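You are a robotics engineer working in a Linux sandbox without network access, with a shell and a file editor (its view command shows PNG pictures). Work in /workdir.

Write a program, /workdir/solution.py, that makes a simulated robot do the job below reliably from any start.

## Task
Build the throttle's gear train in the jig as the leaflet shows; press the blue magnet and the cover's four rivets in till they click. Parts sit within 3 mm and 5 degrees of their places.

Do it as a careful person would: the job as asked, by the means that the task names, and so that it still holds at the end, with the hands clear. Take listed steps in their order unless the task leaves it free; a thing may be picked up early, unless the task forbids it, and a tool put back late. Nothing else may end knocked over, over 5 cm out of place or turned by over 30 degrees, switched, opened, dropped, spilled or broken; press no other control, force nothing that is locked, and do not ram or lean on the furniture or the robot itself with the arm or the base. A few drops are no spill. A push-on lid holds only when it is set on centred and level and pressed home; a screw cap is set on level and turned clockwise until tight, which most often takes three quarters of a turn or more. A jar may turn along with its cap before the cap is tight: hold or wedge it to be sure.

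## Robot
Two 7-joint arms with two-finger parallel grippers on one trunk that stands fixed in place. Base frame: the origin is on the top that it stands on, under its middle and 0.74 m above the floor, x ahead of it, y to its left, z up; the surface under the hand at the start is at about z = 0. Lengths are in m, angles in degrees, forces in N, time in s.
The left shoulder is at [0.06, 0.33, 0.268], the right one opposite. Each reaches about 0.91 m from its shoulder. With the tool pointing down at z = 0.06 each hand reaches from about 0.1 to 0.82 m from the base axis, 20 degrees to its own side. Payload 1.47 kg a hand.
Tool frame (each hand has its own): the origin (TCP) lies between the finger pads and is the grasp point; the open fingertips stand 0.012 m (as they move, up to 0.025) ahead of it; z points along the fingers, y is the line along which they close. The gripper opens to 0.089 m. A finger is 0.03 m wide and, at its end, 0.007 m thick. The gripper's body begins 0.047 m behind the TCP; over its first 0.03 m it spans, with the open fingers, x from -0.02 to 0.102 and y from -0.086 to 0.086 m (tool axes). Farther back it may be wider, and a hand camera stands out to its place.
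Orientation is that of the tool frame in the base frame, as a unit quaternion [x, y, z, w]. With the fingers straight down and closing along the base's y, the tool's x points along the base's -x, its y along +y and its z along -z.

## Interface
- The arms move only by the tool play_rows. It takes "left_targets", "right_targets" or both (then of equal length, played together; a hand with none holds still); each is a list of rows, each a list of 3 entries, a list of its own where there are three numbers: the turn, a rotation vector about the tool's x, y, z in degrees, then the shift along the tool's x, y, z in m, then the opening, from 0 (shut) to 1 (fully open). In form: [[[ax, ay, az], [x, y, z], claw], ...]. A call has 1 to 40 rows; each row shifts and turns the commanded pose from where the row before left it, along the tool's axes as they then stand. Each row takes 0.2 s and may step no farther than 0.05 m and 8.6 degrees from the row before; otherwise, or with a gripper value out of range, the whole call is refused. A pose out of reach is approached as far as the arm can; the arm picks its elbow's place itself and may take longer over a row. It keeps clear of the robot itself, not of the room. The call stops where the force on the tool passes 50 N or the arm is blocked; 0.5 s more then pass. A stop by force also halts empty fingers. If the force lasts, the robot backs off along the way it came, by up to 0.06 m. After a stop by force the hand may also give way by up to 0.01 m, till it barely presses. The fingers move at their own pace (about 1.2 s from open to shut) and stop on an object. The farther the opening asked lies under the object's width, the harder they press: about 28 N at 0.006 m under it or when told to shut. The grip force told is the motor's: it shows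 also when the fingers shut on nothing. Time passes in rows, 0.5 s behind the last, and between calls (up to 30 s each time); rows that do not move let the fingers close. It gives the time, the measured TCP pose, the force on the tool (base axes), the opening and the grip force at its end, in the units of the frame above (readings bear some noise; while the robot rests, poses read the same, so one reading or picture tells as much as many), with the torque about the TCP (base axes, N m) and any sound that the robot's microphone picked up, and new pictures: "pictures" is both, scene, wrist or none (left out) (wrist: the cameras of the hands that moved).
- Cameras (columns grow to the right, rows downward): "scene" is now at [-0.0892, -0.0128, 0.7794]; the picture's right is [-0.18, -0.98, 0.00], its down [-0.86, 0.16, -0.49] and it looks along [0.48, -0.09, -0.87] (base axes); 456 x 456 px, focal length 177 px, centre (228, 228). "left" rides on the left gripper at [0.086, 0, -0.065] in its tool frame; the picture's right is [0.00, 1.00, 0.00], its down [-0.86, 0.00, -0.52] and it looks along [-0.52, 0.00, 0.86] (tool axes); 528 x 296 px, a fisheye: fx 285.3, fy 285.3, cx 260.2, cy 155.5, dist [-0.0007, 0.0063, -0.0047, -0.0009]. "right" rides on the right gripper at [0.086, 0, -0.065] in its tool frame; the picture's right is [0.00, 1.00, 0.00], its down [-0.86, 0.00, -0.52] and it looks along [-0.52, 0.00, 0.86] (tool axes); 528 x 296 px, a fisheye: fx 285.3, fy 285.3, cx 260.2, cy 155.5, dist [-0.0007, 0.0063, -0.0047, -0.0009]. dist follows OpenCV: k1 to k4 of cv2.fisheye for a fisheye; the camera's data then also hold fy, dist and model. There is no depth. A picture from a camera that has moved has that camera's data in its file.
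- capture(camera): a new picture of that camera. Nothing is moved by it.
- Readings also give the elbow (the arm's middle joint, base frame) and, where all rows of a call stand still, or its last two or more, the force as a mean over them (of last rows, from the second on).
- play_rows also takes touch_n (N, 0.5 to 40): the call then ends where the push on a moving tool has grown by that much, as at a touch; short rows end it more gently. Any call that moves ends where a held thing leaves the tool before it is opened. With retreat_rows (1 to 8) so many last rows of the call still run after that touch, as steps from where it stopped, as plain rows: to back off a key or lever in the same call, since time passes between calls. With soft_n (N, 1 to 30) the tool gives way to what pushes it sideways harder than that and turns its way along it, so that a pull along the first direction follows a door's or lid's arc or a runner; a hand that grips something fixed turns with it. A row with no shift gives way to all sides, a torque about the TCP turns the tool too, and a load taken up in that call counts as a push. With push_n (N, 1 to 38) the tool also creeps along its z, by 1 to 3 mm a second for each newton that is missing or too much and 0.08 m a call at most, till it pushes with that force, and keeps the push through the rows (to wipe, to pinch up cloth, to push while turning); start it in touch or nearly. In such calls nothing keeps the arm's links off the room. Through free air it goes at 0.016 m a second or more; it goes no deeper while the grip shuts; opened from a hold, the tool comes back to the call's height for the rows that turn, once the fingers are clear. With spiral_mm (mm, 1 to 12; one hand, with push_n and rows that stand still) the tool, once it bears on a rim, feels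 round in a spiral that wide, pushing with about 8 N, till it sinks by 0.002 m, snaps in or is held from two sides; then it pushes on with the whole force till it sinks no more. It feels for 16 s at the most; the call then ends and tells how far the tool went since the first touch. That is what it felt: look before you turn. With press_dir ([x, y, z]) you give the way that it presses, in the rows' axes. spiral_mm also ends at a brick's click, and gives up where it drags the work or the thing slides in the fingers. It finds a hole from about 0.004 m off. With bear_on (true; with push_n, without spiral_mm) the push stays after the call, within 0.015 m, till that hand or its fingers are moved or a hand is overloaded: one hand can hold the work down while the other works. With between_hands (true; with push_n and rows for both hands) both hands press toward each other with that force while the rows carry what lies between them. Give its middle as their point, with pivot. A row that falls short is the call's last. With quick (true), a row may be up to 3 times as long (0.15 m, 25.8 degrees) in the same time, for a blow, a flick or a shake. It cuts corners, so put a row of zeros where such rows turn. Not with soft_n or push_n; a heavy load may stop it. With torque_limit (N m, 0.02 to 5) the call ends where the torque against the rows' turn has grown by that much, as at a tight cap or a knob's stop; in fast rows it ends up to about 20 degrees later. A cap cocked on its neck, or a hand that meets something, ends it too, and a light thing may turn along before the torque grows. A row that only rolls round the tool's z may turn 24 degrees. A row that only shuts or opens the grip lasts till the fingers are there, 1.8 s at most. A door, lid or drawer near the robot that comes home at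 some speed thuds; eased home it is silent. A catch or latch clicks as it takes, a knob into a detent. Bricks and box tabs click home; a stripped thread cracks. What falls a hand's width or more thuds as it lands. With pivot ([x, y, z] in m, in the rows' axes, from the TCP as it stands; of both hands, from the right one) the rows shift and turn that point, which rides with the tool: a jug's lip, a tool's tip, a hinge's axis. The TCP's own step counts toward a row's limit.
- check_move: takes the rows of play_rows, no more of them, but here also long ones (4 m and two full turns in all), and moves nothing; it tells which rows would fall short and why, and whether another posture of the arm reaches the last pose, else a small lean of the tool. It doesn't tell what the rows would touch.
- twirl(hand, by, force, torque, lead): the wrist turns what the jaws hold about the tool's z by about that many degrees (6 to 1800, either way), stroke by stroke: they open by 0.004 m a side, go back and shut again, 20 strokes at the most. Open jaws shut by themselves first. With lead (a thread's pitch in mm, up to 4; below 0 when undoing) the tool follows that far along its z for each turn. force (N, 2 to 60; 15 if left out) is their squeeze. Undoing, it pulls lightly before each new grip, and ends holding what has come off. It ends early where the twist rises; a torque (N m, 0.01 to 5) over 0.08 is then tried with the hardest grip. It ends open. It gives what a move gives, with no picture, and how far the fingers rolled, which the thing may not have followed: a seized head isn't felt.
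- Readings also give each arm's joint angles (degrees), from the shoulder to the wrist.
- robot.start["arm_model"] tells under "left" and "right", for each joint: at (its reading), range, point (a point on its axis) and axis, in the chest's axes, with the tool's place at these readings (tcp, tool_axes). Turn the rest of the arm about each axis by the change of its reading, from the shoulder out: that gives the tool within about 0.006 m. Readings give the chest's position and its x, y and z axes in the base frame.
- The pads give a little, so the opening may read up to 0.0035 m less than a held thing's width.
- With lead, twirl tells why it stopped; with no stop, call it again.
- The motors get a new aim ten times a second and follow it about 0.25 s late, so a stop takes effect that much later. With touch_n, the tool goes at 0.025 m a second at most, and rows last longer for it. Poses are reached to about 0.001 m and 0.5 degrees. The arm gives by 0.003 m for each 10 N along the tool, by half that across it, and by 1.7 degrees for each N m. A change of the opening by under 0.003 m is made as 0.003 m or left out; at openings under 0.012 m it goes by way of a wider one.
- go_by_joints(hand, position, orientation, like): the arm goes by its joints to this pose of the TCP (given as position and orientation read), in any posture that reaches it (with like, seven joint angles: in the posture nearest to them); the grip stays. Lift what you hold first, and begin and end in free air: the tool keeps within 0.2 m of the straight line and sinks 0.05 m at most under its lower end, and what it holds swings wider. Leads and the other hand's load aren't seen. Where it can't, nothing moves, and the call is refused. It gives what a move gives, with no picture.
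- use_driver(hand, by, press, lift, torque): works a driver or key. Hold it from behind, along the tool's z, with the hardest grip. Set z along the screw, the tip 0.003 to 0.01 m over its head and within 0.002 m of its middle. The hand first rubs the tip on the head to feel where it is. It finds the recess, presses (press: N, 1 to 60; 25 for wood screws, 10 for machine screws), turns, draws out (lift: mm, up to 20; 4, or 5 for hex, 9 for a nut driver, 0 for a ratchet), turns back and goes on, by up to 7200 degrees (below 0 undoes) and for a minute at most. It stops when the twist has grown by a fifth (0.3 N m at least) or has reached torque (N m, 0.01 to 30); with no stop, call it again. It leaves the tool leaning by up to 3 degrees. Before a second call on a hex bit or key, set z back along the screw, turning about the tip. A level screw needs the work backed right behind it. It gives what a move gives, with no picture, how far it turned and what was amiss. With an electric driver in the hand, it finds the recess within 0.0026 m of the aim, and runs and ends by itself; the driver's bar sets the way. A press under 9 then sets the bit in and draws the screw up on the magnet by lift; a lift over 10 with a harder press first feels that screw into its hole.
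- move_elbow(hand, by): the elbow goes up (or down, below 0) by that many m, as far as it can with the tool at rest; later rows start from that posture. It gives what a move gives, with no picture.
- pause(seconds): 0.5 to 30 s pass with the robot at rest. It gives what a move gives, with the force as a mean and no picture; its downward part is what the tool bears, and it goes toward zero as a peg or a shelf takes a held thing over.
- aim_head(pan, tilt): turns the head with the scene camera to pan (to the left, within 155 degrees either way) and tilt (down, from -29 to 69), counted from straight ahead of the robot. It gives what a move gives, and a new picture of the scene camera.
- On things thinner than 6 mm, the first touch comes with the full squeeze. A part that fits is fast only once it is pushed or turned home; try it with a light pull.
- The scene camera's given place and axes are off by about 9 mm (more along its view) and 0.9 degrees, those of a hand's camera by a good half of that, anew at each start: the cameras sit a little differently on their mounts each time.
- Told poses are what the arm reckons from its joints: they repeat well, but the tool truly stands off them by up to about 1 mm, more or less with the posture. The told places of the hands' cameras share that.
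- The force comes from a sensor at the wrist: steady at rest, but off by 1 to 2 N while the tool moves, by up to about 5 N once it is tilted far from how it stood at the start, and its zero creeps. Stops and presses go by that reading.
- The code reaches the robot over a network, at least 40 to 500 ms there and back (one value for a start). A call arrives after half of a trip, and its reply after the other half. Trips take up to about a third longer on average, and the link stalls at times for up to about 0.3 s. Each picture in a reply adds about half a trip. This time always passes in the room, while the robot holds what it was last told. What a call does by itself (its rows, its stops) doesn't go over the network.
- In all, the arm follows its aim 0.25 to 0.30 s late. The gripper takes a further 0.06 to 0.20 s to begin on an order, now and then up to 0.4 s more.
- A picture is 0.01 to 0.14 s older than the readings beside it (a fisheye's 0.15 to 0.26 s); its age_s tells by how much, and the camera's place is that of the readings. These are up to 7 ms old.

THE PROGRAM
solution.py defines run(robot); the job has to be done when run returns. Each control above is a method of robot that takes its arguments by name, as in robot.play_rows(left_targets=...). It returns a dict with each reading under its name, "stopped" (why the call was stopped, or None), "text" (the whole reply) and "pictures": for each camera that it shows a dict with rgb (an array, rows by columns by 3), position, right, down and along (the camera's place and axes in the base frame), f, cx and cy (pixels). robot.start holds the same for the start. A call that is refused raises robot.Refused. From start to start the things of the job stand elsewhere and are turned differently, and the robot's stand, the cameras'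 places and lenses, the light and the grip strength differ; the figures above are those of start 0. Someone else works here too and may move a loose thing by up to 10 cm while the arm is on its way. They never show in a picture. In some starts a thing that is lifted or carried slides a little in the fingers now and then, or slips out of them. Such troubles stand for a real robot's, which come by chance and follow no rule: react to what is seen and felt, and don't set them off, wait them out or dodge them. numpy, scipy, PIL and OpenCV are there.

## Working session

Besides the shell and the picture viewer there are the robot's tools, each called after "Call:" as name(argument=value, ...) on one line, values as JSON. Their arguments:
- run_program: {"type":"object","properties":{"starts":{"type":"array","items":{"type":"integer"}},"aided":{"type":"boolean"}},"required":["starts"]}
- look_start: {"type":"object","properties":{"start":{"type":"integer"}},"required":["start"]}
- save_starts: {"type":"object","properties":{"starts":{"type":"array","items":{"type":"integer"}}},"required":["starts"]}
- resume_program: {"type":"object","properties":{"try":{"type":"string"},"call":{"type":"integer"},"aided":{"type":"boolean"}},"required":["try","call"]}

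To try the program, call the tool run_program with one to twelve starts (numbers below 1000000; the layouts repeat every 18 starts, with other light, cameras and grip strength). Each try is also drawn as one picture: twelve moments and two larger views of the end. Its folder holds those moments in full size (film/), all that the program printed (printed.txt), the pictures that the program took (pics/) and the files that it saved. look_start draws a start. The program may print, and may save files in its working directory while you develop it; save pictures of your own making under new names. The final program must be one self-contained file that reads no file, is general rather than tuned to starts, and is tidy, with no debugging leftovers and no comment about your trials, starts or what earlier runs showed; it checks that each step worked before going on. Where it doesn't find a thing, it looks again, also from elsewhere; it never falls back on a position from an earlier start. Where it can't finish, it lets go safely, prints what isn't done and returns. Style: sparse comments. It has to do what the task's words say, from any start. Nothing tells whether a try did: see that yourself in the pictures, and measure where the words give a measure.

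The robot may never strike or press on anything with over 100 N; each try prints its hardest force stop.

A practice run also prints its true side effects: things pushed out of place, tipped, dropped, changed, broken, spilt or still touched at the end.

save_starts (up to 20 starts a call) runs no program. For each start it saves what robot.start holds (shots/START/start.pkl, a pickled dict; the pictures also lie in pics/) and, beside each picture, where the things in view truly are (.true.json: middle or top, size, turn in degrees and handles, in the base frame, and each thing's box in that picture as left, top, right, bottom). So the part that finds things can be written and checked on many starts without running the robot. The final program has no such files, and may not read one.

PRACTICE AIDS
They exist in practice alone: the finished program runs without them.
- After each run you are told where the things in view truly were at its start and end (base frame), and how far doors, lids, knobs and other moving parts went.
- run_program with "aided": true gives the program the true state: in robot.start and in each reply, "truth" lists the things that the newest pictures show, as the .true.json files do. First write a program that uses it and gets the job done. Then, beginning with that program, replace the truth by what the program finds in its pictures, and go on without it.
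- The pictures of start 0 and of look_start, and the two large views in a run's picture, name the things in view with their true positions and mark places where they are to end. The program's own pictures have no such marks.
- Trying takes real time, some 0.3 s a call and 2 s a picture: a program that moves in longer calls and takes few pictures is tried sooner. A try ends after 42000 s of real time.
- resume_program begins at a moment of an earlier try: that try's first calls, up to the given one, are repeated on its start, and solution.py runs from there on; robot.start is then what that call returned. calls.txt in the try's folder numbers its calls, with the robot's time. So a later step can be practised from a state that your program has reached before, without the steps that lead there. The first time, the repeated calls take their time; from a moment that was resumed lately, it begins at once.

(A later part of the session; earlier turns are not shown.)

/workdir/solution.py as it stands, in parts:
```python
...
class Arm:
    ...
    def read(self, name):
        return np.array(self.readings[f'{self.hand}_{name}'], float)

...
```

```bash
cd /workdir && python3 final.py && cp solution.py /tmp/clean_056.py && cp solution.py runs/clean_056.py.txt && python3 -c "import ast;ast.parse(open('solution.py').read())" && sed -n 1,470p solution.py
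```

```text
unused local usual pose
unused local faces eye
unused local faces up
2339 lines
"""Assembles the throttle's gear train: motor, axle, spring, gear, magnet, idler, cover, rivets."""
from itertools import product

import cv2
import numpy as np
from scipy import ndimage as ndi
from scipy.optimize import least_squares
from scipy.sparse.csgraph import dijkstra
from scipy.spatial import cKDTree
from scipy.spatial.transform import Rotation as Rot

MM = 1e-3
UP = np.array([0.0, 0.0, 1.0])
HANDS = ('left', 'right')


class Trouble(Exception):
    """A step did not work and may be tried again."""


class Refusal(Trouble):
    """The robot would not make a move."""


class Halt(Exception):
    """It is not safe or of no use to go on."""


# ---------------------------------------------------------------- geometry

def mm(*v):
    return np.array(v, float) * MM


def unit(v):
    v = np.asarray(v, float)
    return v / (np.linalg.norm(v, axis=-1, keepdims=True) + 1e-12)


def norm(v):
    return float(np.linalg.norm(v))


def turn(axis, degrees):
    return Rot.from_rotvec(unit(axis) * np.radians(degrees)).as_matrix()


def angle(a, b):
    return float(np.degrees(np.arccos(np.clip(unit(a) @ unit(b), -1, 1))))


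def heading(v):
    return float(np.degrees(np.arctan2(v[1], v[0])))


def swing(a, b):
    """The shortest rotation that takes direction a to direction b."""
    axis = np.cross(a, b)
    if norm(axis) < 1e-9:
        axis = np.cross(a, [0.6, 0.8, 0.0])
    return turn(axis, angle(a, b))


class Pose:
    def __init__(self, p=(0, 0, 0), R=np.eye(3)):
        self.p, self.R = np.array(p, float), np.array(R, float)

    def __matmul__(self, other):
        if isinstance(other, Pose):
            return Pose(self.p + self.R @ other.p, self.R @ other.R)
        return np.asarray(other, float) @ self.R.T + self.p

    def inv(self):
        return Pose(-self.R.T @ self.p, self.R.T)

    def moved(self, shift):
        return Pose(self.p + shift, self.R)

    def turned(self, R, about):
        return Pose(about + R @ (self.p - about), R @ self.R)

    def angle_to(self, other):
        return float(np.degrees(Rot.from_matrix(self.R.T @ other.R).magnitude()))

    @property
    def axis(self):
        return self.R[:, 2]


def flat(x, y, yaw=0.0, z=0.0):
    return Pose([x, y, z], turn(UP, yaw))


def tool_axes(yaw, pitch=0.0, roll=0.0):
    """Fingers down at zero; with pitch they point away from the camera's side."""
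    return turn(UP, yaw) @ turn([0, 1, 0], -pitch) @ turn([1, 0, 0], roll) @ np.diag([-1.0, 1.0, -1.0])


def ring(centre, radius, n=24):
    a = np.arange(n) * 2 * np.pi / n
    out = np.stack([np.cos(a), np.sin(a), 0 * a], -1)
    return np.asarray(centre) + radius * out, out


def prism(x, y, z0, z1, hx=0.0, hy=0.0, r=0.0, yaw=0.0):
    """An upright box of half sides hx, hy, grown sideways by r; all in mm."""
    return Pose(mm(x, y, (z0 + z1) / 2), turn(UP, yaw)), mm(hx, hy, (z1 - z0) / 2, r)


def placed(pose, prisms):
    return [(pose @ frame, size) for frame, size in prisms]


def distance(prisms, points, radii=0.0, reach=0.05):
    """Signed distance of each ball to the nearest prism, exact up to reach."""
    shape = points.shape[:-1]
    pts = points.reshape(-1, 3)
    rad = np.broadcast_to(radii, shape).reshape(-1)
    best = np.full(len(pts), reach)
    for frame, size in prisms:
        off = pts - frame.p
        near = np.flatnonzero(np.einsum('ij,ij->i', off, off) < (norm(size[:3]) + size[3] + rad + reach) ** 2)
        if len(near):
            q = np.abs(off[near] @ frame.R) - size[:3]
            side = np.hypot(*np.maximum(q[:, :2], 0).T) + np.minimum(q[:, :2].max(1), 0) - size[3]
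            d = np.hypot(np.maximum(side, 0), np.maximum(q[:, 2], 0)) + np.minimum(np.maximum(side, q[:, 2]), 0)
            best[near] = np.minimum(best[near], d - rad[near])
    return best.reshape(shape)


def hidden(prisms, eye, points, gap=1.5 * MM):
    """Tells for each point whether a prism stands between it and the eye."""
    out = np.zeros(len(points), bool)
    length = np.linalg.norm(eye - points, axis=1)
    for frame, size in prisms:
        o = (points - frame.p) @ frame.R
        d = unit(eye - points) @ frame.R
        d[np.abs(d) < 1e-9] = 1e-9
        half = size[:3] + [size[3], size[3], 0]
        a, b = (-half - o) / d, (half - o) / d
        t0 = np.maximum(np.minimum(a, b).max(1), gap)
        t1 = np.minimum(np.maximum(a, b).min(1), length)
        hit = np.flatnonzero((t0 < t1) & ~out)
        if len(hit) and size[3] > 0:
            t = t0[hit, None] + (t1 - t0)[hit, None] * np.linspace(0, 1, 15)
            q = np.abs(o[hit, None, :2] + t[..., None] * d[hit, None, :2]) - size[:2]
            hit = hit[(np.linalg.norm(np.maximum(q, 0), axis=-1) < size[3]).any(1)]
        out[hit] = True
    return out


# ---------------------------------------------------------------- cameras

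class View:
    """A picture; the error of the camera's mount is shared with the arm and refined there."""

    def __init__(self, picture, mount, tool=None, width=None):
        self.rgb = picture['rgb']
        self.focal = np.array([picture['f'], picture.get('fy', picture['f'])])
        self.centre = np.array([picture['cx'], picture['cy']])
        self.dist = picture.get('dist')
        axes = np.array([picture['right'], picture['down'], picture['along']]).T
        self.told = Pose(picture['position'], Rot.from_matrix(axes).as_matrix())
        self.mount, self.tool, self.width = mount, tool, width
        self.shades = None
        self.size = np.array(self.rgb.shape[1::-1])
        self.grey = self.rgb.mean(2, dtype=np.float32)
        self.light = np.log(self.grey + 10)

    def pose(self, error=None):
        e = self.mount if error is None else error
        return self.told @ Pose(e[:3], Rot.from_rotvec(e[3:]).as_matrix())

    @property
    def eye(self):
        return self.told @ self.mount[:3]

    def _stretch(self, t):
        if self.dist is None:
            return np.tan(t) / t
        k, t2 = self.dist, t * t
        return 1 + t2 * (k[0] + t2 * (k[1] + t2 * (k[2] + t2 * k[3])))

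    def project(self, points, error=None):
        q = self.pose(error).inv() @ points
        r = np.hypot(q[..., 0], q[..., 1]) + 1e-12
        t = np.arctan2(r, q[..., 2])
        return q[..., :2] * (t * self._stretch(np.minimum(t, 1.3)) / r)[..., None] * self.focal + self.centre

    def rays(self, uv):
        xy = (np.asarray(uv, float) - self.centre) / self.focal
        td = np.linalg.norm(xy, axis=-1, keepdims=True) + 1e-12
        t = td
        for _ in range(4):
            t = td / self._stretch(t)
        return np.concatenate([np.sin(t) * xy / td, np.cos(t)], -1) @ self.pose().R.T

    def on_level(self, uv, z):
        d = self.rays(uv)
        return self.eye + d * (z - self.eye[2]) / np.minimum(d[..., 2:], -1e-3)

    def inside(self, uv, border=3):
        return ((uv > border) & (uv < self.size - 1 - border)).all(-1)

    def sample(self, image, points):
        uv = self.project(points).astype(np.float32)
        return cv2.remap(image, uv[..., 0], uv[..., 1], cv2.INTER_LINEAR)

    def edges(self, image, uv, normal, reach):
        """Where the image rises most steeply along each normal, and how steeply."""
        s = np.arange(-reach - 0.75, reach + 0.76, 0.25)
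        q = (uv[:, None] + s[:, None] * normal[:, None])
        v = ndi.map_coordinates(ndi.spline_filter(image, output=np.float32), [q[..., 1], q[..., 0]],
                                prefilter=False, mode='nearest')
        g = v[:, 4:] - v[:, :-4]
        i, k = g[:, 1:-1].argmax(1) + 1, np.arange(len(uv))
        a, b, c = g[k, i - 1], g[k, i], g[k, i + 1]
        off = s[i + 2] + 0.25 * np.clip(0.5 * (a - c) / np.minimum(a - 2 * b + c, -1e-9), -1, 1)
        return uv + off[:, None] * normal, b * ((b >= a) & (b >= c) & self.inside(uv))

    def normals(self, points, along, outward):
        uv = self.project(points)
        t = self.project(points + 1e-4 * along) - uv
        n = unit(np.stack([t[:, 1], -t[:, 0]], -1))
        return uv, n * np.sign(((self.project(points + 1e-4 * outward) - uv) * n).sum(1))[:, None]


def plane_grid(pose, half_x, half_y, step):
    x, y = np.meshgrid(np.arange(-half_x, half_x + step / 2, step),
                       np.arange(-half_y, half_y + step / 2, step), indexing='ij')
    return pose @ np.stack([x, y, 0 * x], -1)


# ---------------------------------------------------------------- the arm

FULL_OPEN = 0.0888
CAMERA = Pose([0.086, 0, -0.065], [[0, -0.857, -0.516], [1, 0, 0], [0, -0.516, 0.857]])


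def tip_reach(width):
    """How far the fingertips stand ahead of the TCP at this opening."""
    return MM * float(np.interp(width / MM, [0, 8, 18, 27, 40, 53, 71, 89],
                                [24.4, 25.0, 25.2, 25.0, 24.2, 22.6, 18.5, 12.3]))


def finger_prisms(width):
    w, tip = width / MM / 2, tip_reach(width) / MM
    return [prism(0, s * (w + t / 2), tip - back, tip - front, 15, t / 2)
            for s in (-1, 1) for t, front, back in ((6.5, 0, 10), (12.5, 10, 37), (18, 37, 60))]


def hand_balls(width):
    """Balls (x, y, z, radius) that stand for the gripper, in the tool frame."""
    w, tip = width / MM / 2, tip_reach(width) / MM
    knee = np.array([np.interp(2 * w, [0, 35, 89], v) for v in ([48, 62, 80], [-44, -49, -67])])
    balls = []
    for s in (-1, 1):
        for x in np.linspace(-13.5, 13.5, 9):
            balls += [(x, s * (w + y), tip - z, 1.5) for y in (1.5, 5) for z in (1.5, 5, 8.5)]
        for x in np.linspace(-12, 12, 5):
            balls += [(x, s * (w + y), tip - z, 3) for y in (3, 9.5) for z in (13, 19, 25, 31, 37)]
        root = np.array([w + 9, tip - 42])
        for f in np.linspace(0, 1, 6):
            y, z = root + f * (knee - root)
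            balls += [(0, s * y, z, 8)] + [(x, s * ((w + 6) * (1 - f) + 18 * f), root[1] - f * 25, 7) for x in (-8, 8)]
        balls += [(0, s * (knee[0] + 50) / 2, (knee[1] - 85) / 2, 8)]
    for z, hx in ((-55, 13), (-68, 16), (-85, 20), (-105, 24), (-125, 27), (-145, 29)):
        balls += [(x, y, z, 11) for x in (-hx, 0, hx) for y in np.linspace(-45, 45, 7)]
    balls += [(x, y, z, 13) for x, z in ((84, -72), (97, -66), (103, -80), (90, -86)) for y in (-5, 5)]
    balls += [(x, 0, -120 + 0.66 * (x - 37), 11) for x in (45, 60, 75)]
    balls += [(x, y, -51, 6.5) for x in (-17, 17) for y in np.linspace(-48, 48, 13)]
    balls += [(x, y, z, 7) for x in (-51, -43, -35) for y in (-12.5, -4, 4, 12.5) for z in (-84, -94, -104, -115)]
    balls += [(0, 0, z, 44) for z in (-175, -205, -235, -262)] + [(0, y, -165, 14) for y in (-50, 50)]
    return np.array(balls) * MM


class Chain:
    """Kinematics of one arm, for many postures at once."""

    def __init__(self, start, hand):
        model = start['arm_model'][hand]
        chest = Pose(start['chest position'], np.array(start['chest axes']).T)
        self.rest, self.limits = np.array(model['at']), np.array(model['range'])
        self.points, self.axes = chest @ model['point'], unit(np.array(model['axis']) @ chest.R.T)
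        self.tool = chest @ Pose(model['tcp'], Rot.from_matrix(np.array(model['tool_axes']).T).as_matrix())
        self.cross = np.cross(np.eye(3), self.axes[:, None])
        self.shoulder = self.points[0]

    def forward(self, q):
        a = np.radians(np.atleast_2d(q) - self.rest)[..., None, None]
        steps = np.eye(3) + np.sin(a) * self.cross + (1 - np.cos(a)) * (self.cross @ self.cross)
        R, t = np.broadcast_to(np.eye(3), (len(a), 3, 3)), np.zeros((len(a), 3))
        points, axes = [], []
        for i in range(7):
            points.append(R @ self.points[i] + t)
            axes.append(R @ self.axes[i])
            R = R @ steps[:, i]
            t = points[-1] - R @ self.points[i]
        return R @ self.tool.p + t, R @ self.tool.R, np.stack(points, 1), np.stack(axes, 1)

    def pose(self, q):
        p, R, _, _ = self.forward(q)
        return Pose(p[0], R[0])

    def solve(self, poses, seeds, rounds=30):
        """Joint angles for the poses, the third joint held near its seed, and their strain."""
        goal_p, goal_R = np.array([x.p for x in poses]), np.array([x.R for x in poses])
        q = np.array(seeds, float)
        third = q[:, 2].copy()
        for k in range(rounds):
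            p, R, points, axes = self.forward(q)
            error = np.hstack([goal_p - p, 0.3 * Rot.from_matrix(goal_R @ R.transpose(0, 2, 1)).as_rotvec()])
            J = np.concatenate([np.cross(axes, p[:, None] - points), 0.3 * axes], 2)
            inverse = J @ np.linalg.inv(J.transpose(0, 2, 1) @ J + 1e-4 * np.eye(6))
            pull = np.zeros_like(q)
            if k < rounds - 6:
                pull[:, 2] = 0.6 * (third - q[:, 2])
            step = pull + (inverse @ (np.degrees(error) - (pull[:, None] @ J)[:, 0])[..., None])[..., 0]
            q += step * np.minimum(1, 30 / (np.abs(step).max(1, keepdims=True) + 1e-9))
        q[:, 0::2] = (q[:, 0::2] + 180) % 360 - 180
        return q, np.where(np.linalg.norm(error, axis=1) < 3e-4, self.strain(q), np.inf)

    def strain(self, q):
        """Low for an easy posture with the elbow up, infinite at a joint's limit or with the arm folded or rearing."""
        room = np.minimum(q - self.limits[:, 0], self.limits[:, 1] - q)
        tight = (np.maximum(0, 1 - room / [50, 30, 50, 15, 40, 30, 55]) ** 2).sum(1)
        cost = 3 * tight + (q[:, 2] / 70) ** 2 + (q[:, 4] / 130) ** 2 + np.maximum(0, 1 - q[:, 3] / 50) ** 2 * 6
        cost += 5 * np.maximum(0, 1 - np.abs(q[:, 5]) / 25) ** 2 + 0.6 * (q[:, 5] < 0)
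        folded = q[:, 3] > 171.5 - 6 * np.abs(np.sin(np.radians(q[:, 4])))
        rearing = q[:, 1] + q[:, 3] < 65
        return np.where((room > [8, 6, 8, 3, 8, 6, 8]).all(1) & ~folded & ~rearing, cost, np.inf)

    def postures(self, poses):
        """For each pose a few postures and their strains."""
        options = [(0, 0, 50), (45, 0, 50), (-45, 0, 50), (0, 100, 60), (0, -100, 60), (0, 0, -40)]
        seeds = []
        for pose in poses:
            wrist = pose.p - 0.25 * pose.axis - self.shoulder
            first = heading(wrist) * np.sign(self.axes[0, 2])
            seeds += [[first, 0, third, 130, fifth, sixth, 0] for third, fifth, sixth in options]
        seeds = np.array(seeds, float)
        goals = [pose for pose in poses for _ in options]
        _, R, _, axes = self.forward(seeds)
        want = np.array([g.R[:, 1] for g in goals])
        seeds[:, 6] = np.degrees(np.arctan2((np.cross(R[:, :, 1], want) * axes[:, 6]).sum(1),
                                            (R[:, :, 1] * want).sum(1)))
        q, cost = self.solve(goals, seeds)
        return q.reshape(len(poses), -1, 7), cost.reshape(len(poses), -1)

    def link_balls(self, q):
        """Centres of balls along upper arm, forearm and wrist, and their radii."""
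        p, R, points, axes = self.forward(q)
        shoulder, elbow, wrist = points[:, 1], points[:, 3], points[:, 5]
        flange = p - 0.25 * R[:, :, 2]
        bend = wrist + axes[:, 4] * (((elbow - wrist) * axes[:, 4]).sum(1, keepdims=True) * 0.65)
        runs = [(shoulder, elbow, 5, 0.075), (elbow, bend, 3, 0.07), (bend, wrist, 5, 0.052), (wrist, flange, 3, 0.05)]
        centres = [a + f * (b - a) for a, b, n, _ in runs for f in np.linspace(0, 1, n + 1)[1:]]
        centres += [wrist + s * 0.035 * axes[:, 5] for s in (-1, 1)]
        return np.stack(centres, 1), np.array([r for _, _, n, r in runs for _ in range(n)] + [0.05, 0.05])


class Arm:
    def __init__(self, robot, hand, readings):
        self.robot, self.hand, self.readings = robot, hand, readings
        self.chain = Chain(robot.start, hand)
        self.mount, self.offset = np.zeros(6), np.zeros(3)
        self.aim = self.pose
        self.opening = self.width
        self.held = self.parking = self.jig = None
        self.clicks, self.knocks, self.trail = 0, 0, []

    def read(self, name):
        return np.array(self.readings[f'{self.hand}_{name}'], float)

    @property
    def pose(self):
        return Pose(self.read('position') + self.offset, Rot.from_quat(self.read('orientation')).as_matrix())

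    @property
    def joints(self):
        return self.read('joint angles')

    @property
    def width(self):
        return float(self.read('gripper_width'))

    @property
    def force(self):
        return self.read('contact_force')

    def call(self, control, **arguments):
        try:
            reply = getattr(self.robot, control)(**arguments)
        except self.robot.Refused as refusal:
            raise Refusal(f'a move was refused: {refusal}')
        self.readings.update(reply)
        self.clicks += any('snap' in line or 'click' in line for line in reply['text'].split('\n') if 'heard' in line)
        self.knocks += any(word in (reply['stopped'] or '') for word in ('its limit', 'blocked'))
        return reply

    def play(self, rows, **options):
        return self.call('play_rows', **{f'{self.hand}_targets': rows}, **options)

    def row(self, rotation=(0, 0, 0), shift=(0, 0, 0)):
        return [[float(v) for v in rotation], [float(v) for v in shift], min(1.0, self.opening / FULL_OPEN)]

    def line(self, goal, step=0.03, **options):
        """Moves the tool straight to the goal."""
        start = self.aim
        rotation = Rot.from_matrix(start.R.T @ goal.R).as_rotvec()
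        n = int(np.clip(np.ceil(max(norm(goal.p - start.p) / step, np.degrees(norm(rotation)) / 7)), 1, 40))
        rows = [self.row(np.degrees(rotation) / n,
                         (goal.p - start.p) / n @ start.R @ Rot.from_rotvec(rotation * i / n).as_matrix())
                for i in range(n)]
        reply = self.play(rows, **options)
        self.aim = self.pose if reply['stopped'] else goal
        return reply

    def settle(self, goal, within=0.6 * MM, tries=3):
        """Moves in free air till the measured pose is the goal."""
        if norm(goal.p - self.aim.p) > 2 * MM or goal.angle_to(self.aim) > 1:
            if self.line(goal)['stopped']:
                raise Trouble('the hand met something')
        for _ in range(tries):
            miss, askew = goal.p - self.pose.p, self.pose.angle_to(goal) > 0.6
            if norm(miss * [1, 1, 0.5]) < within and not askew:
                break
            R = goal.R @ self.pose.R.T @ self.aim.R if askew else self.aim.R
            if self.line(Pose(self.aim.p + miss * (1 if norm(miss) > 1.2 * MM else 0.7), R))['stopped']:
                raise Trouble('the hand met something')
        if norm(goal.p - self.pose.p) > 2.5 * MM:
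            raise Trouble('a pose is out of reach')
        if norm(self.aim.p - self.pose.p) > 1.5 * MM or self.aim.angle_to(self.pose) > 1:
            self.aim = self.pose

    def swing_to(self, q, halvings=2):
        goal = self.chain.pose(q)
        try:
            reply = self.call('go_by_joints', hand=self.hand, position=(goal.p - self.offset).tolist(),
                              orientation=Rot.from_matrix(goal.R).as_quat().tolist(), like=[float(v) for v in q])
        except Refusal:
            if not halvings:
                raise
            self.swing_to((self.joints + q) / 2, halvings - 1)
            return self.swing_to(q, halvings - 1)
        self.aim = self.pose if reply['stopped'] else goal
        if reply['stopped'] or norm(self.pose.p - goal.p) > 5 * MM:
            self.aim = self.pose
            raise Trouble((reply['stopped'] or 'the arm did not get there').split(';')[0])
        if np.abs(np.subtract(*self.chain.link_balls([q, self.joints])[0])).max() > 0.04:
            raise Trouble('the arm took another posture')

    def grip(self, width):
        self.opening = width
        return self.play([self.row()])

    def look(self):
        picture = self.call('capture', camera=self.hand)['pictures'][self.hand]
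        return View(dict(picture, position=picture['position'] + self.offset), self.mount, self.pose, self.width)

    def correct(self, shift):
        """Takes account of the tool standing off its told place by that much."""
        self.offset += shift
        self.chain.points += shift
        self.chain.tool, self.aim = self.chain.tool.moved(shift), self.aim.moved(shift)


# ---------------------------------------------------------------- the things of the job

# The jig's frame lies on the bench under the throttle shaft; its y runs to the motor's pocket.
```

Call:
run_program(starts=[2028,2029,2030,2031,2032,2033])

```text
start 2028: the program ran to its end; ended at 1055 s after 513 calls; force stops 0; side effects: none; picture: runs/056_start2028/film.png
truly, at the start (base frame, m): drive motor middle [0.35, -0.152, 0.032], turned 138.0 degrees; idler axle middle [0.3, 0.295, 0.029], turned -90.0 degrees; coil spring middle [0.358, -0.036, 0.006], turned 168.0 degrees; throttle gear middle [0.058, 0.136, 0.008], turned -122.0 degrees; idler gear middle [0.225, 0.314, 0.014], turned 103.0 degrees; gear cover middle [0.347, -0.341, 0.035], turned 51.0 degrees; magnet rotor middle [0.047, -0.094, 0.007], turned -140.0 degrees; push rivet middle [0.179, -0.119, 0.007], turned 42.0 degrees; push rivet middle [0.128, -0.242, 0.007], turned -30.0 degrees; push rivet middle [0.282, -0.177, 0.007], turned 47.0 degrees; push rivet middle [0.415, -0.21, 0.007], turned 53.0 degrees; gear train leaflet middle [0.54, 0.074, 0.133], turned -79.0 degrees
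truly, at the end (base frame, m): gear cover middle [0.26, -0.027, 0.113], turned -90.0 degrees; push rivet middle [0.303, 0.009, 0.102], turned 132.0 degrees; push rivet middle [0.217, 0.009, 0.102], turned -104.0 degrees; push rivet middle [0.312, -0.053, 0.102], turned 35.0 degrees; push rivet middle [0.208, -0.053, 0.102], turned 120.0 degrees
rivet: the rivet is no longer where it was
The gear train is built; the magnet and all four rivets clicked.

start 2029: the program ran to its end; ended at 995 s after 499 calls; force stops 0; side effects: none; picture: runs/056_start2029/film.png
truly, at the start (base frame, m): drive motor middle [0.467, 0.273, 0.032], turned 16.0 degrees; idler axle middle [0.4, 0.345, 0.029], turned -90.0 degrees; coil spring middle [0.206, 0.163, 0.006], turned -76.0 degrees; throttle gear middle [0.301, 0.267, 0.008], turned -63.0 degrees; idler gear middle [0.312, 0.252, 0.02], turned 122.0 degrees; gear cover middle [0.448, -0.122, 0.035], turned 20.0 degrees; magnet rotor middle [0.165, -0.053, 0.007], turned -86.0 degrees; push rivet middle [0.277, 0.046, 0.007], turned -128.0 degrees; push rivet middle [0.259, -0.383, 0.007], turned -31.0 degrees; push rivet middle [0.387, -0.297, 0.007], turned 11.0 degrees; push rivet middle [0.501, -0.248, 0.007], turned 110.0 degrees; gear train leaflet middle [0.662, 0.115, 0.133], turned -86.0 degrees
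truly, at the end (base frame, m): gear cover middle [0.36, 0.023, 0.113], turned -90.0 degrees; push rivet middle [0.412, -0.003, 0.102], turned -16.0 degrees; push rivet middle [0.308, -0.003, 0.102], turned 159.0 degrees; push rivet middle [0.403, 0.059, 0.102], turned 0.0 degrees; push rivet middle [0.317, 0.059, 0.102], turned -150.0 degrees
The gear train is built; the magnet and all four rivets clicked.

start 2030: the program ran to its end; ended at 916 s after 476 calls; force stops 0; side effects: none; picture: runs/056_start2030/film.png
truly, at the start (base frame, m): drive motor middle [0.359, -0.004, 0.032], turned 33.0 degrees; idler axle middle [0.4, 0.195, 0.029], turned -90.0 degrees; coil spring middle [0.408, 0.31, 0.006], turned 121.0 degrees; throttle gear middle [0.319, 0.189, 0.008], turned -177.0 degrees; idler gear middle [0.24, 0.208, 0.014], turned -74.0 degrees; gear cover middle [0.418, -0.425, 0.035], turned 179.0 degrees; magnet rotor middle [0.211, -0.191, 0.007], turned 5.0 degrees; push rivet middle [0.303, -0.506, 0.007], turned 104.0 degrees; push rivet middle [0.442, -0.29, 0.007], turned -111.0 degrees; push rivet middle [0.246, -0.34, 0.007], turned -72.0 degrees; push rivet middle [0.437, -0.209, 0.01], turned -18.0 degrees; gear train leaflet middle [0.641, -0.232, 0.133], turned -91.0 degrees
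truly, at the end (base frame, m): gear cover middle [0.36, -0.128, 0.113], turned -90.0 degrees; push rivet middle [0.317, -0.091, 0.102], turned 151.0 degrees; push rivet middle [0.308, -0.153, 0.102], turned -132.0 degrees; push rivet middle [0.412, -0.153, 0.102], turned -74.0 degrees; push rivet middle [0.403, -0.091, 0.102], turned 14.0 degrees
rivet: stopped (left hand): the held thing left the tool
rivet: the rivet is no longer where it was
The gear train is built; the magnet and all four rivets clicked.

start 2031: the program ran to its end; ended at 993 s after 509 calls; force stops 0; side effects: none; picture: runs/056_start2031/film.png
truly, at the start (base frame, m): drive motor middle [0.302, 0.261, 0.032], turned -78.0 degrees; idler axle middle [0.4, 0.445, 0.029], turned -90.0 degrees; coil spring middle [0.273, 0.133, 0.006], turned 162.0 degrees; throttle gear middle [0.475, 0.37, 0.008], turned -9.0 degrees; idler gear middle [0.507, 0.199, 0.014], turned -57.0 degrees; gear cover middle [0.448, -0.201, 0.035], turned 58.0 degrees; magnet rotor middle [0.265, 0.076, 0.007], turned 35.0 degrees; push rivet middle [0.452, -0.051, 0.007], turned 104.0 degrees; push rivet middle [0.188, -0.023, 0.007], turned 66.0 degrees; push rivet middle [0.236, 0.231, 0.007], turned -25.0 degrees; push rivet middle [0.181, 0.185, 0.007], turned -54.0 degrees; gear train leaflet middle [0.656, 0.133, 0.133], turned -89.0 degrees
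truly, at the end (base frame, m): gear cover middle [0.36, 0.123, 0.113], turned -90.0 degrees; push rivet middle [0.412, 0.097, 0.102], turned -13.0 degrees; push rivet middle [0.308, 0.097, 0.102], turned -163.0 degrees; push rivet middle [0.317, 0.159, 0.102], turned -166.0 degrees
motor: stopped (right hand): the held thing left the tool
spring: the spring is no longer where it was
The gear train is built; the magnet and all four rivets clicked.

start 2032: the program ran to its end; ended at 1010 s after 504 calls; force stops 0; side effects: none; picture: runs/056_start2032/film.png
truly, at the start (base frame, m): drive motor middle [0.158, 0.219, 0.032], turned 10.0 degrees; idler axle middle [0.4, 0.345, 0.029], turned -90.0 degrees; coil spring middle [0.524, 0.17, 0.006], turned -48.0 degrees; throttle gear middle [0.317, 0.232, 0.008], turned -44.0 degrees; idler gear middle [0.285, -0.013, 0.014], turned -86.0 degrees; gear cover middle [0.456, -0.134, 0.035], turned -147.0 degrees; magnet rotor middle [0.227, -0.232, 0.007], turned -5.0 degrees; push rivet middle [0.518, 0.088, 0.007], turned 143.0 degrees; push rivet middle [0.498, 0.005, 0.007], turned -169.0 degrees; push rivet middle [0.144, -0.101, 0.007], turned -100.0 degrees; push rivet middle [0.226, 0.019, 0.007], turned -6.0 degrees; gear train leaflet middle [0.676, -0.059, 0.133], turned -93.0 degrees
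truly, at the end (base frame, m): gear cover middle [0.36, 0.023, 0.113], turned -90.0 degrees; push rivet middle [0.308, -0.003, 0.102], turned 151.0 degrees; push rivet middle [0.317, 0.059, 0.102], turned -180.0 degrees; push rivet middle [0.412, -0.003, 0.102], turned 10.0 degrees
cover: the cover is not between the fingers
The gear train is built; the magnet and all four rivets clicked.

start 2033: the program ran to its end; ended at 999 s after 488 calls; force stops 0; side effects: none; picture: runs/056_start2033/film.png
truly, at the start (base frame, m): drive motor middle [0.143, 0.185, 0.032], turned 35.0 degrees; idler axle middle [0.3, 0.445, 0.029], turned -90.0 degrees; coil spring middle [0.106, -0.025, 0.006], turned -157.0 degrees; throttle gear middle [0.167, 0.404, 0.008], turned -85.0 degrees; idler gear middle [0.348, 0.381, 0.014], turned -111.0 degrees; gear cover middle [0.409, -0.176, 0.035], turned -44.0 degrees; magnet rotor middle [0.086, 0.057, 0.007], turned -34.0 degrees; push rivet middle [0.072, 0.162, 0.007], turned -12.0 degrees; push rivet middle [0.278, -0.172, 0.007], turned 18.0 degrees; push rivet middle [0.137, 0.028, 0.007], turned 58.0 degrees; push rivet middle [0.333, -0.041, 0.007], turned 173.0 degrees; gear train leaflet middle [0.544, 0.152, 0.133], turned -87.0 degrees
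truly, at the end (base frame, m): gear cover middle [0.26, 0.123, 0.113], turned -90.0 degrees; push rivet middle [0.208, 0.097, 0.102], turned -149.0 degrees; push rivet middle [0.217, 0.159, 0.102], turned -114.0 degrees; push rivet middle [0.312, 0.097, 0.102], turned -39.0 degrees
The gear train is built; the magnet and all four rivets clicked.
```

```bash
cd /workdir && cat chk.py && python3 chk.py 056
```

```text
# per try: last view of the open gear train, then the latest clear view of each of the four posts
from off import *
import json
JIGS={0:(360,-53,0),1:(310,-103,0),2:(310,-3,0),3:(310,47,0),4:(360,47,0),5:(360,-53,0),6:(360,-3,0),7:(260,-53,0),8:(260,47,0),9:(360,-53,0),11:(260,97,0),12:(260,-53,0),13:(360,-3,0),14:(360,-153,0),15:(360,97,0),16:(360,-3,0),17:(260,97,0)}
j10=state('047_start1072',int(sorted(glob.glob('runs/047_start1072/s_*.pkl'))[0][-7:-4])).jig
rows=[]
for d in sorted(glob.glob(f'runs/{sys.argv[1]}_start*')):
    n=int(d.split('start')[1])%18; jig=j10 if n==10 else flat(JIGS[n][0]*MM,JIGS[n][1]*MM)
    V=[]
    for f in sorted(glob.glob(d+'/pics/*.png')):
        if 'scene' in f: continue
        p=json.load(open(f[:-3]+'json')); p['rgb']=cv2.imread(f)[...,::-1].copy(); v=View(p,np.zeros(6)); v.name=f.split('/')[-1][:-4]; V.append(v)
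    def has(v,point,colour,r=14):
        uv=v.project(point)
        if not v.inside(uv,r+2) or norm(v.eye-point)>0.36: return False
        c,rw=uv.astype(int); return shades(v)[colour][rw-r:rw+r,c-r:c+r].mean()>0.12
    def crop(v,point,size):
        half=size/norm(v.eye-point)*v.focal[0]; return cv2.resize(zoom(v,point,half,130/half,gamma=0.75,label=f'{d[-4:]} {v.name}'),(260,260))
    c=jig@mm(0,25,98)
    op=[v for v in V if has(v,jig@mm(0,-15,98),'orange',8) and norm(v.eye-c)<0.26 and v.inside(v.project(jig@mm(0,42,104)),20)]
    row=[crop(v,c,0.075) for v in op[-2:]]
    row+=[np.zeros((260,260,3),np.uint8)]*(2-len(row))
    for x,y in POSTS:
        p=jig@mm(x,y,108); ok=[v for v in V if has(v,p,'red',6) and (jig.inv()@v.eye)[0]*x>0]
        row.append(crop(ok[-1],p,0.03) if ok else row[0]*0)
    rows+=row
grid([cv2.resize(r,(220,220)) for r in rows],6)
```

View /workdir/v/m.png

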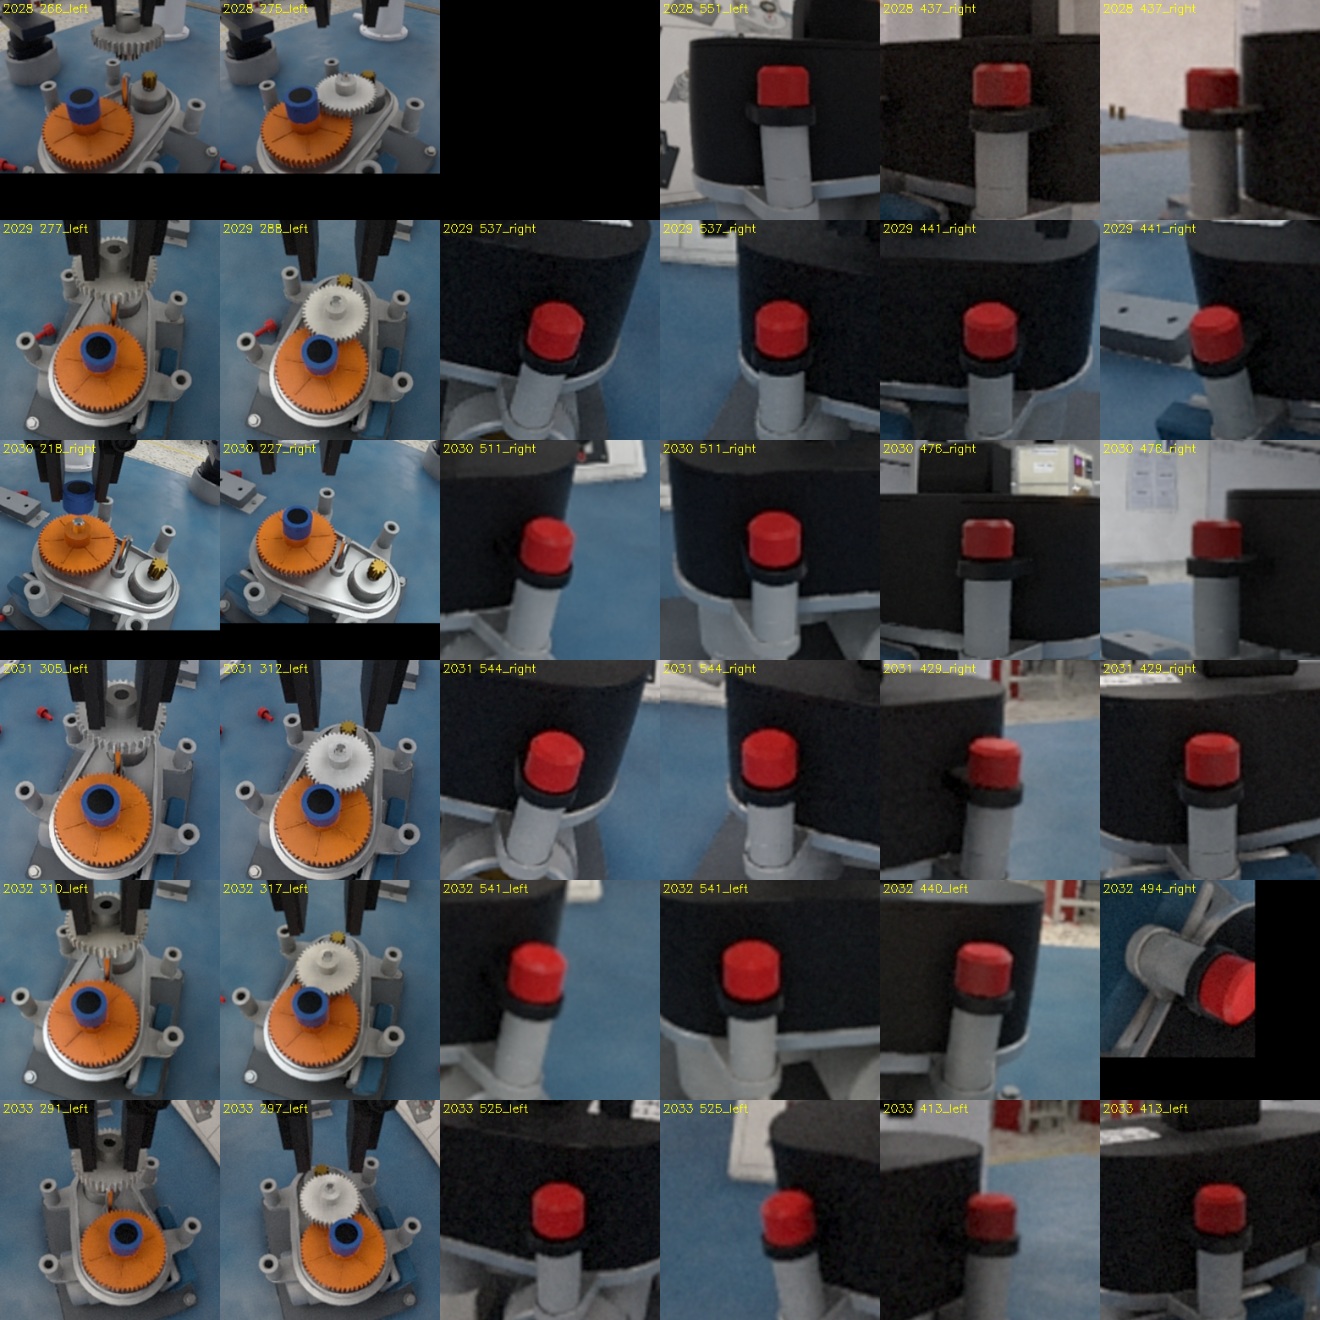

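```bash
cd /workdir && ls runs/056_start2030/pics | awk -F_ '$1>227 && $1<340' | tr '\n' ' '; cat mont.py
```

```text
237_right.json 237_right.png 239_right.json 239_right.png 242_right.json 242_right.png 246_right.json 246_right.png 251_right.json 251_right.png 257_right.json 257_right.png 265_right.json 265_right.png 267_right.json 267_right.png 270_right.json 270_right.png 274_right.json 274_right.png 278_right.json 278_right.png 286_right.json 286_right.png 295_right.json 295_right.png 297_right.json 297_right.png 302_left.json 302_left.png 307_left.json 307_left.png 314_left.json 314_left.png 316_left.json 316_left.png 319_left.json 319_left.png 323_left.json 323_left.png 328_left.json 328_left.png 333_left.json 333_left.png 339_left.json 339_left.png import sys,pickle,cv2,numpy as np,glob
# mont.py out scale cols files...
out,sc,cols=sys.argv[1],float(sys.argv[2]),int(sys.argv[3])
ims=[]
for f in sys.argv[4:]:
    if f.endswith('.pkl'): im=pickle.load(open(f,'rb'))['rgb'][...,::-1]
    else: im=cv2.imread(f)
    if im.shape[0]==296: im=im[::-1,::-1]
    im=cv2.resize(np.ascontiguousarray(im),None,fx=sc,fy=sc,interpolation=cv2.INTER_CUBIC)
    cv2.putText(im,f.split('/')[-1][:-4],(5,15),0,0.5,(0,255,255),1)
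    ims.append(im)
H=max(i.shape[0] for i in ims);W=max(i.shape[1] for i in ims)
ims=[np.pad(i,((0,H-i.shape[0]),(0,W-i.shape[1]),(0,0))) for i in ims]
while len(ims)%cols: ims.append(ims[0]*0)
cv2.imwrite(out,np.vstack([np.hstack(ims[i:i+cols]) for i in range(0,len(ims),cols)]))
```

```bash
cd /workdir && P=runs/056_start2030/pics; python3 mont.py v/m.png 1.2 2 $P/278_right.png $P/286_right.png $P/295_right.png $P/297_right.png
```

```text
(no output)
```

View /workdir/v/m.png

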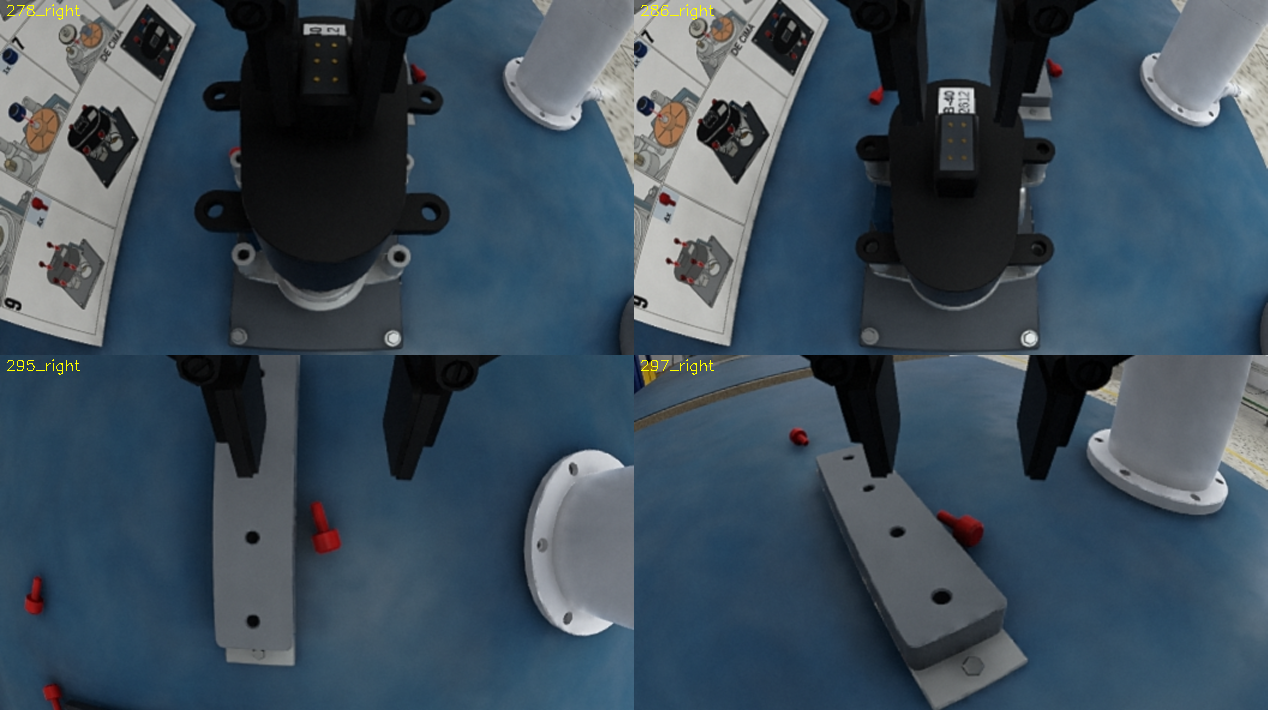

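```bash
cd /workdir && P=runs/056_start2030/pics; python3 mont.py v/m.png 1.2 2 $P/246_right.png $P/251_right.png $P/257_right.png $P/265_right.png
```

```text
(no output)
```

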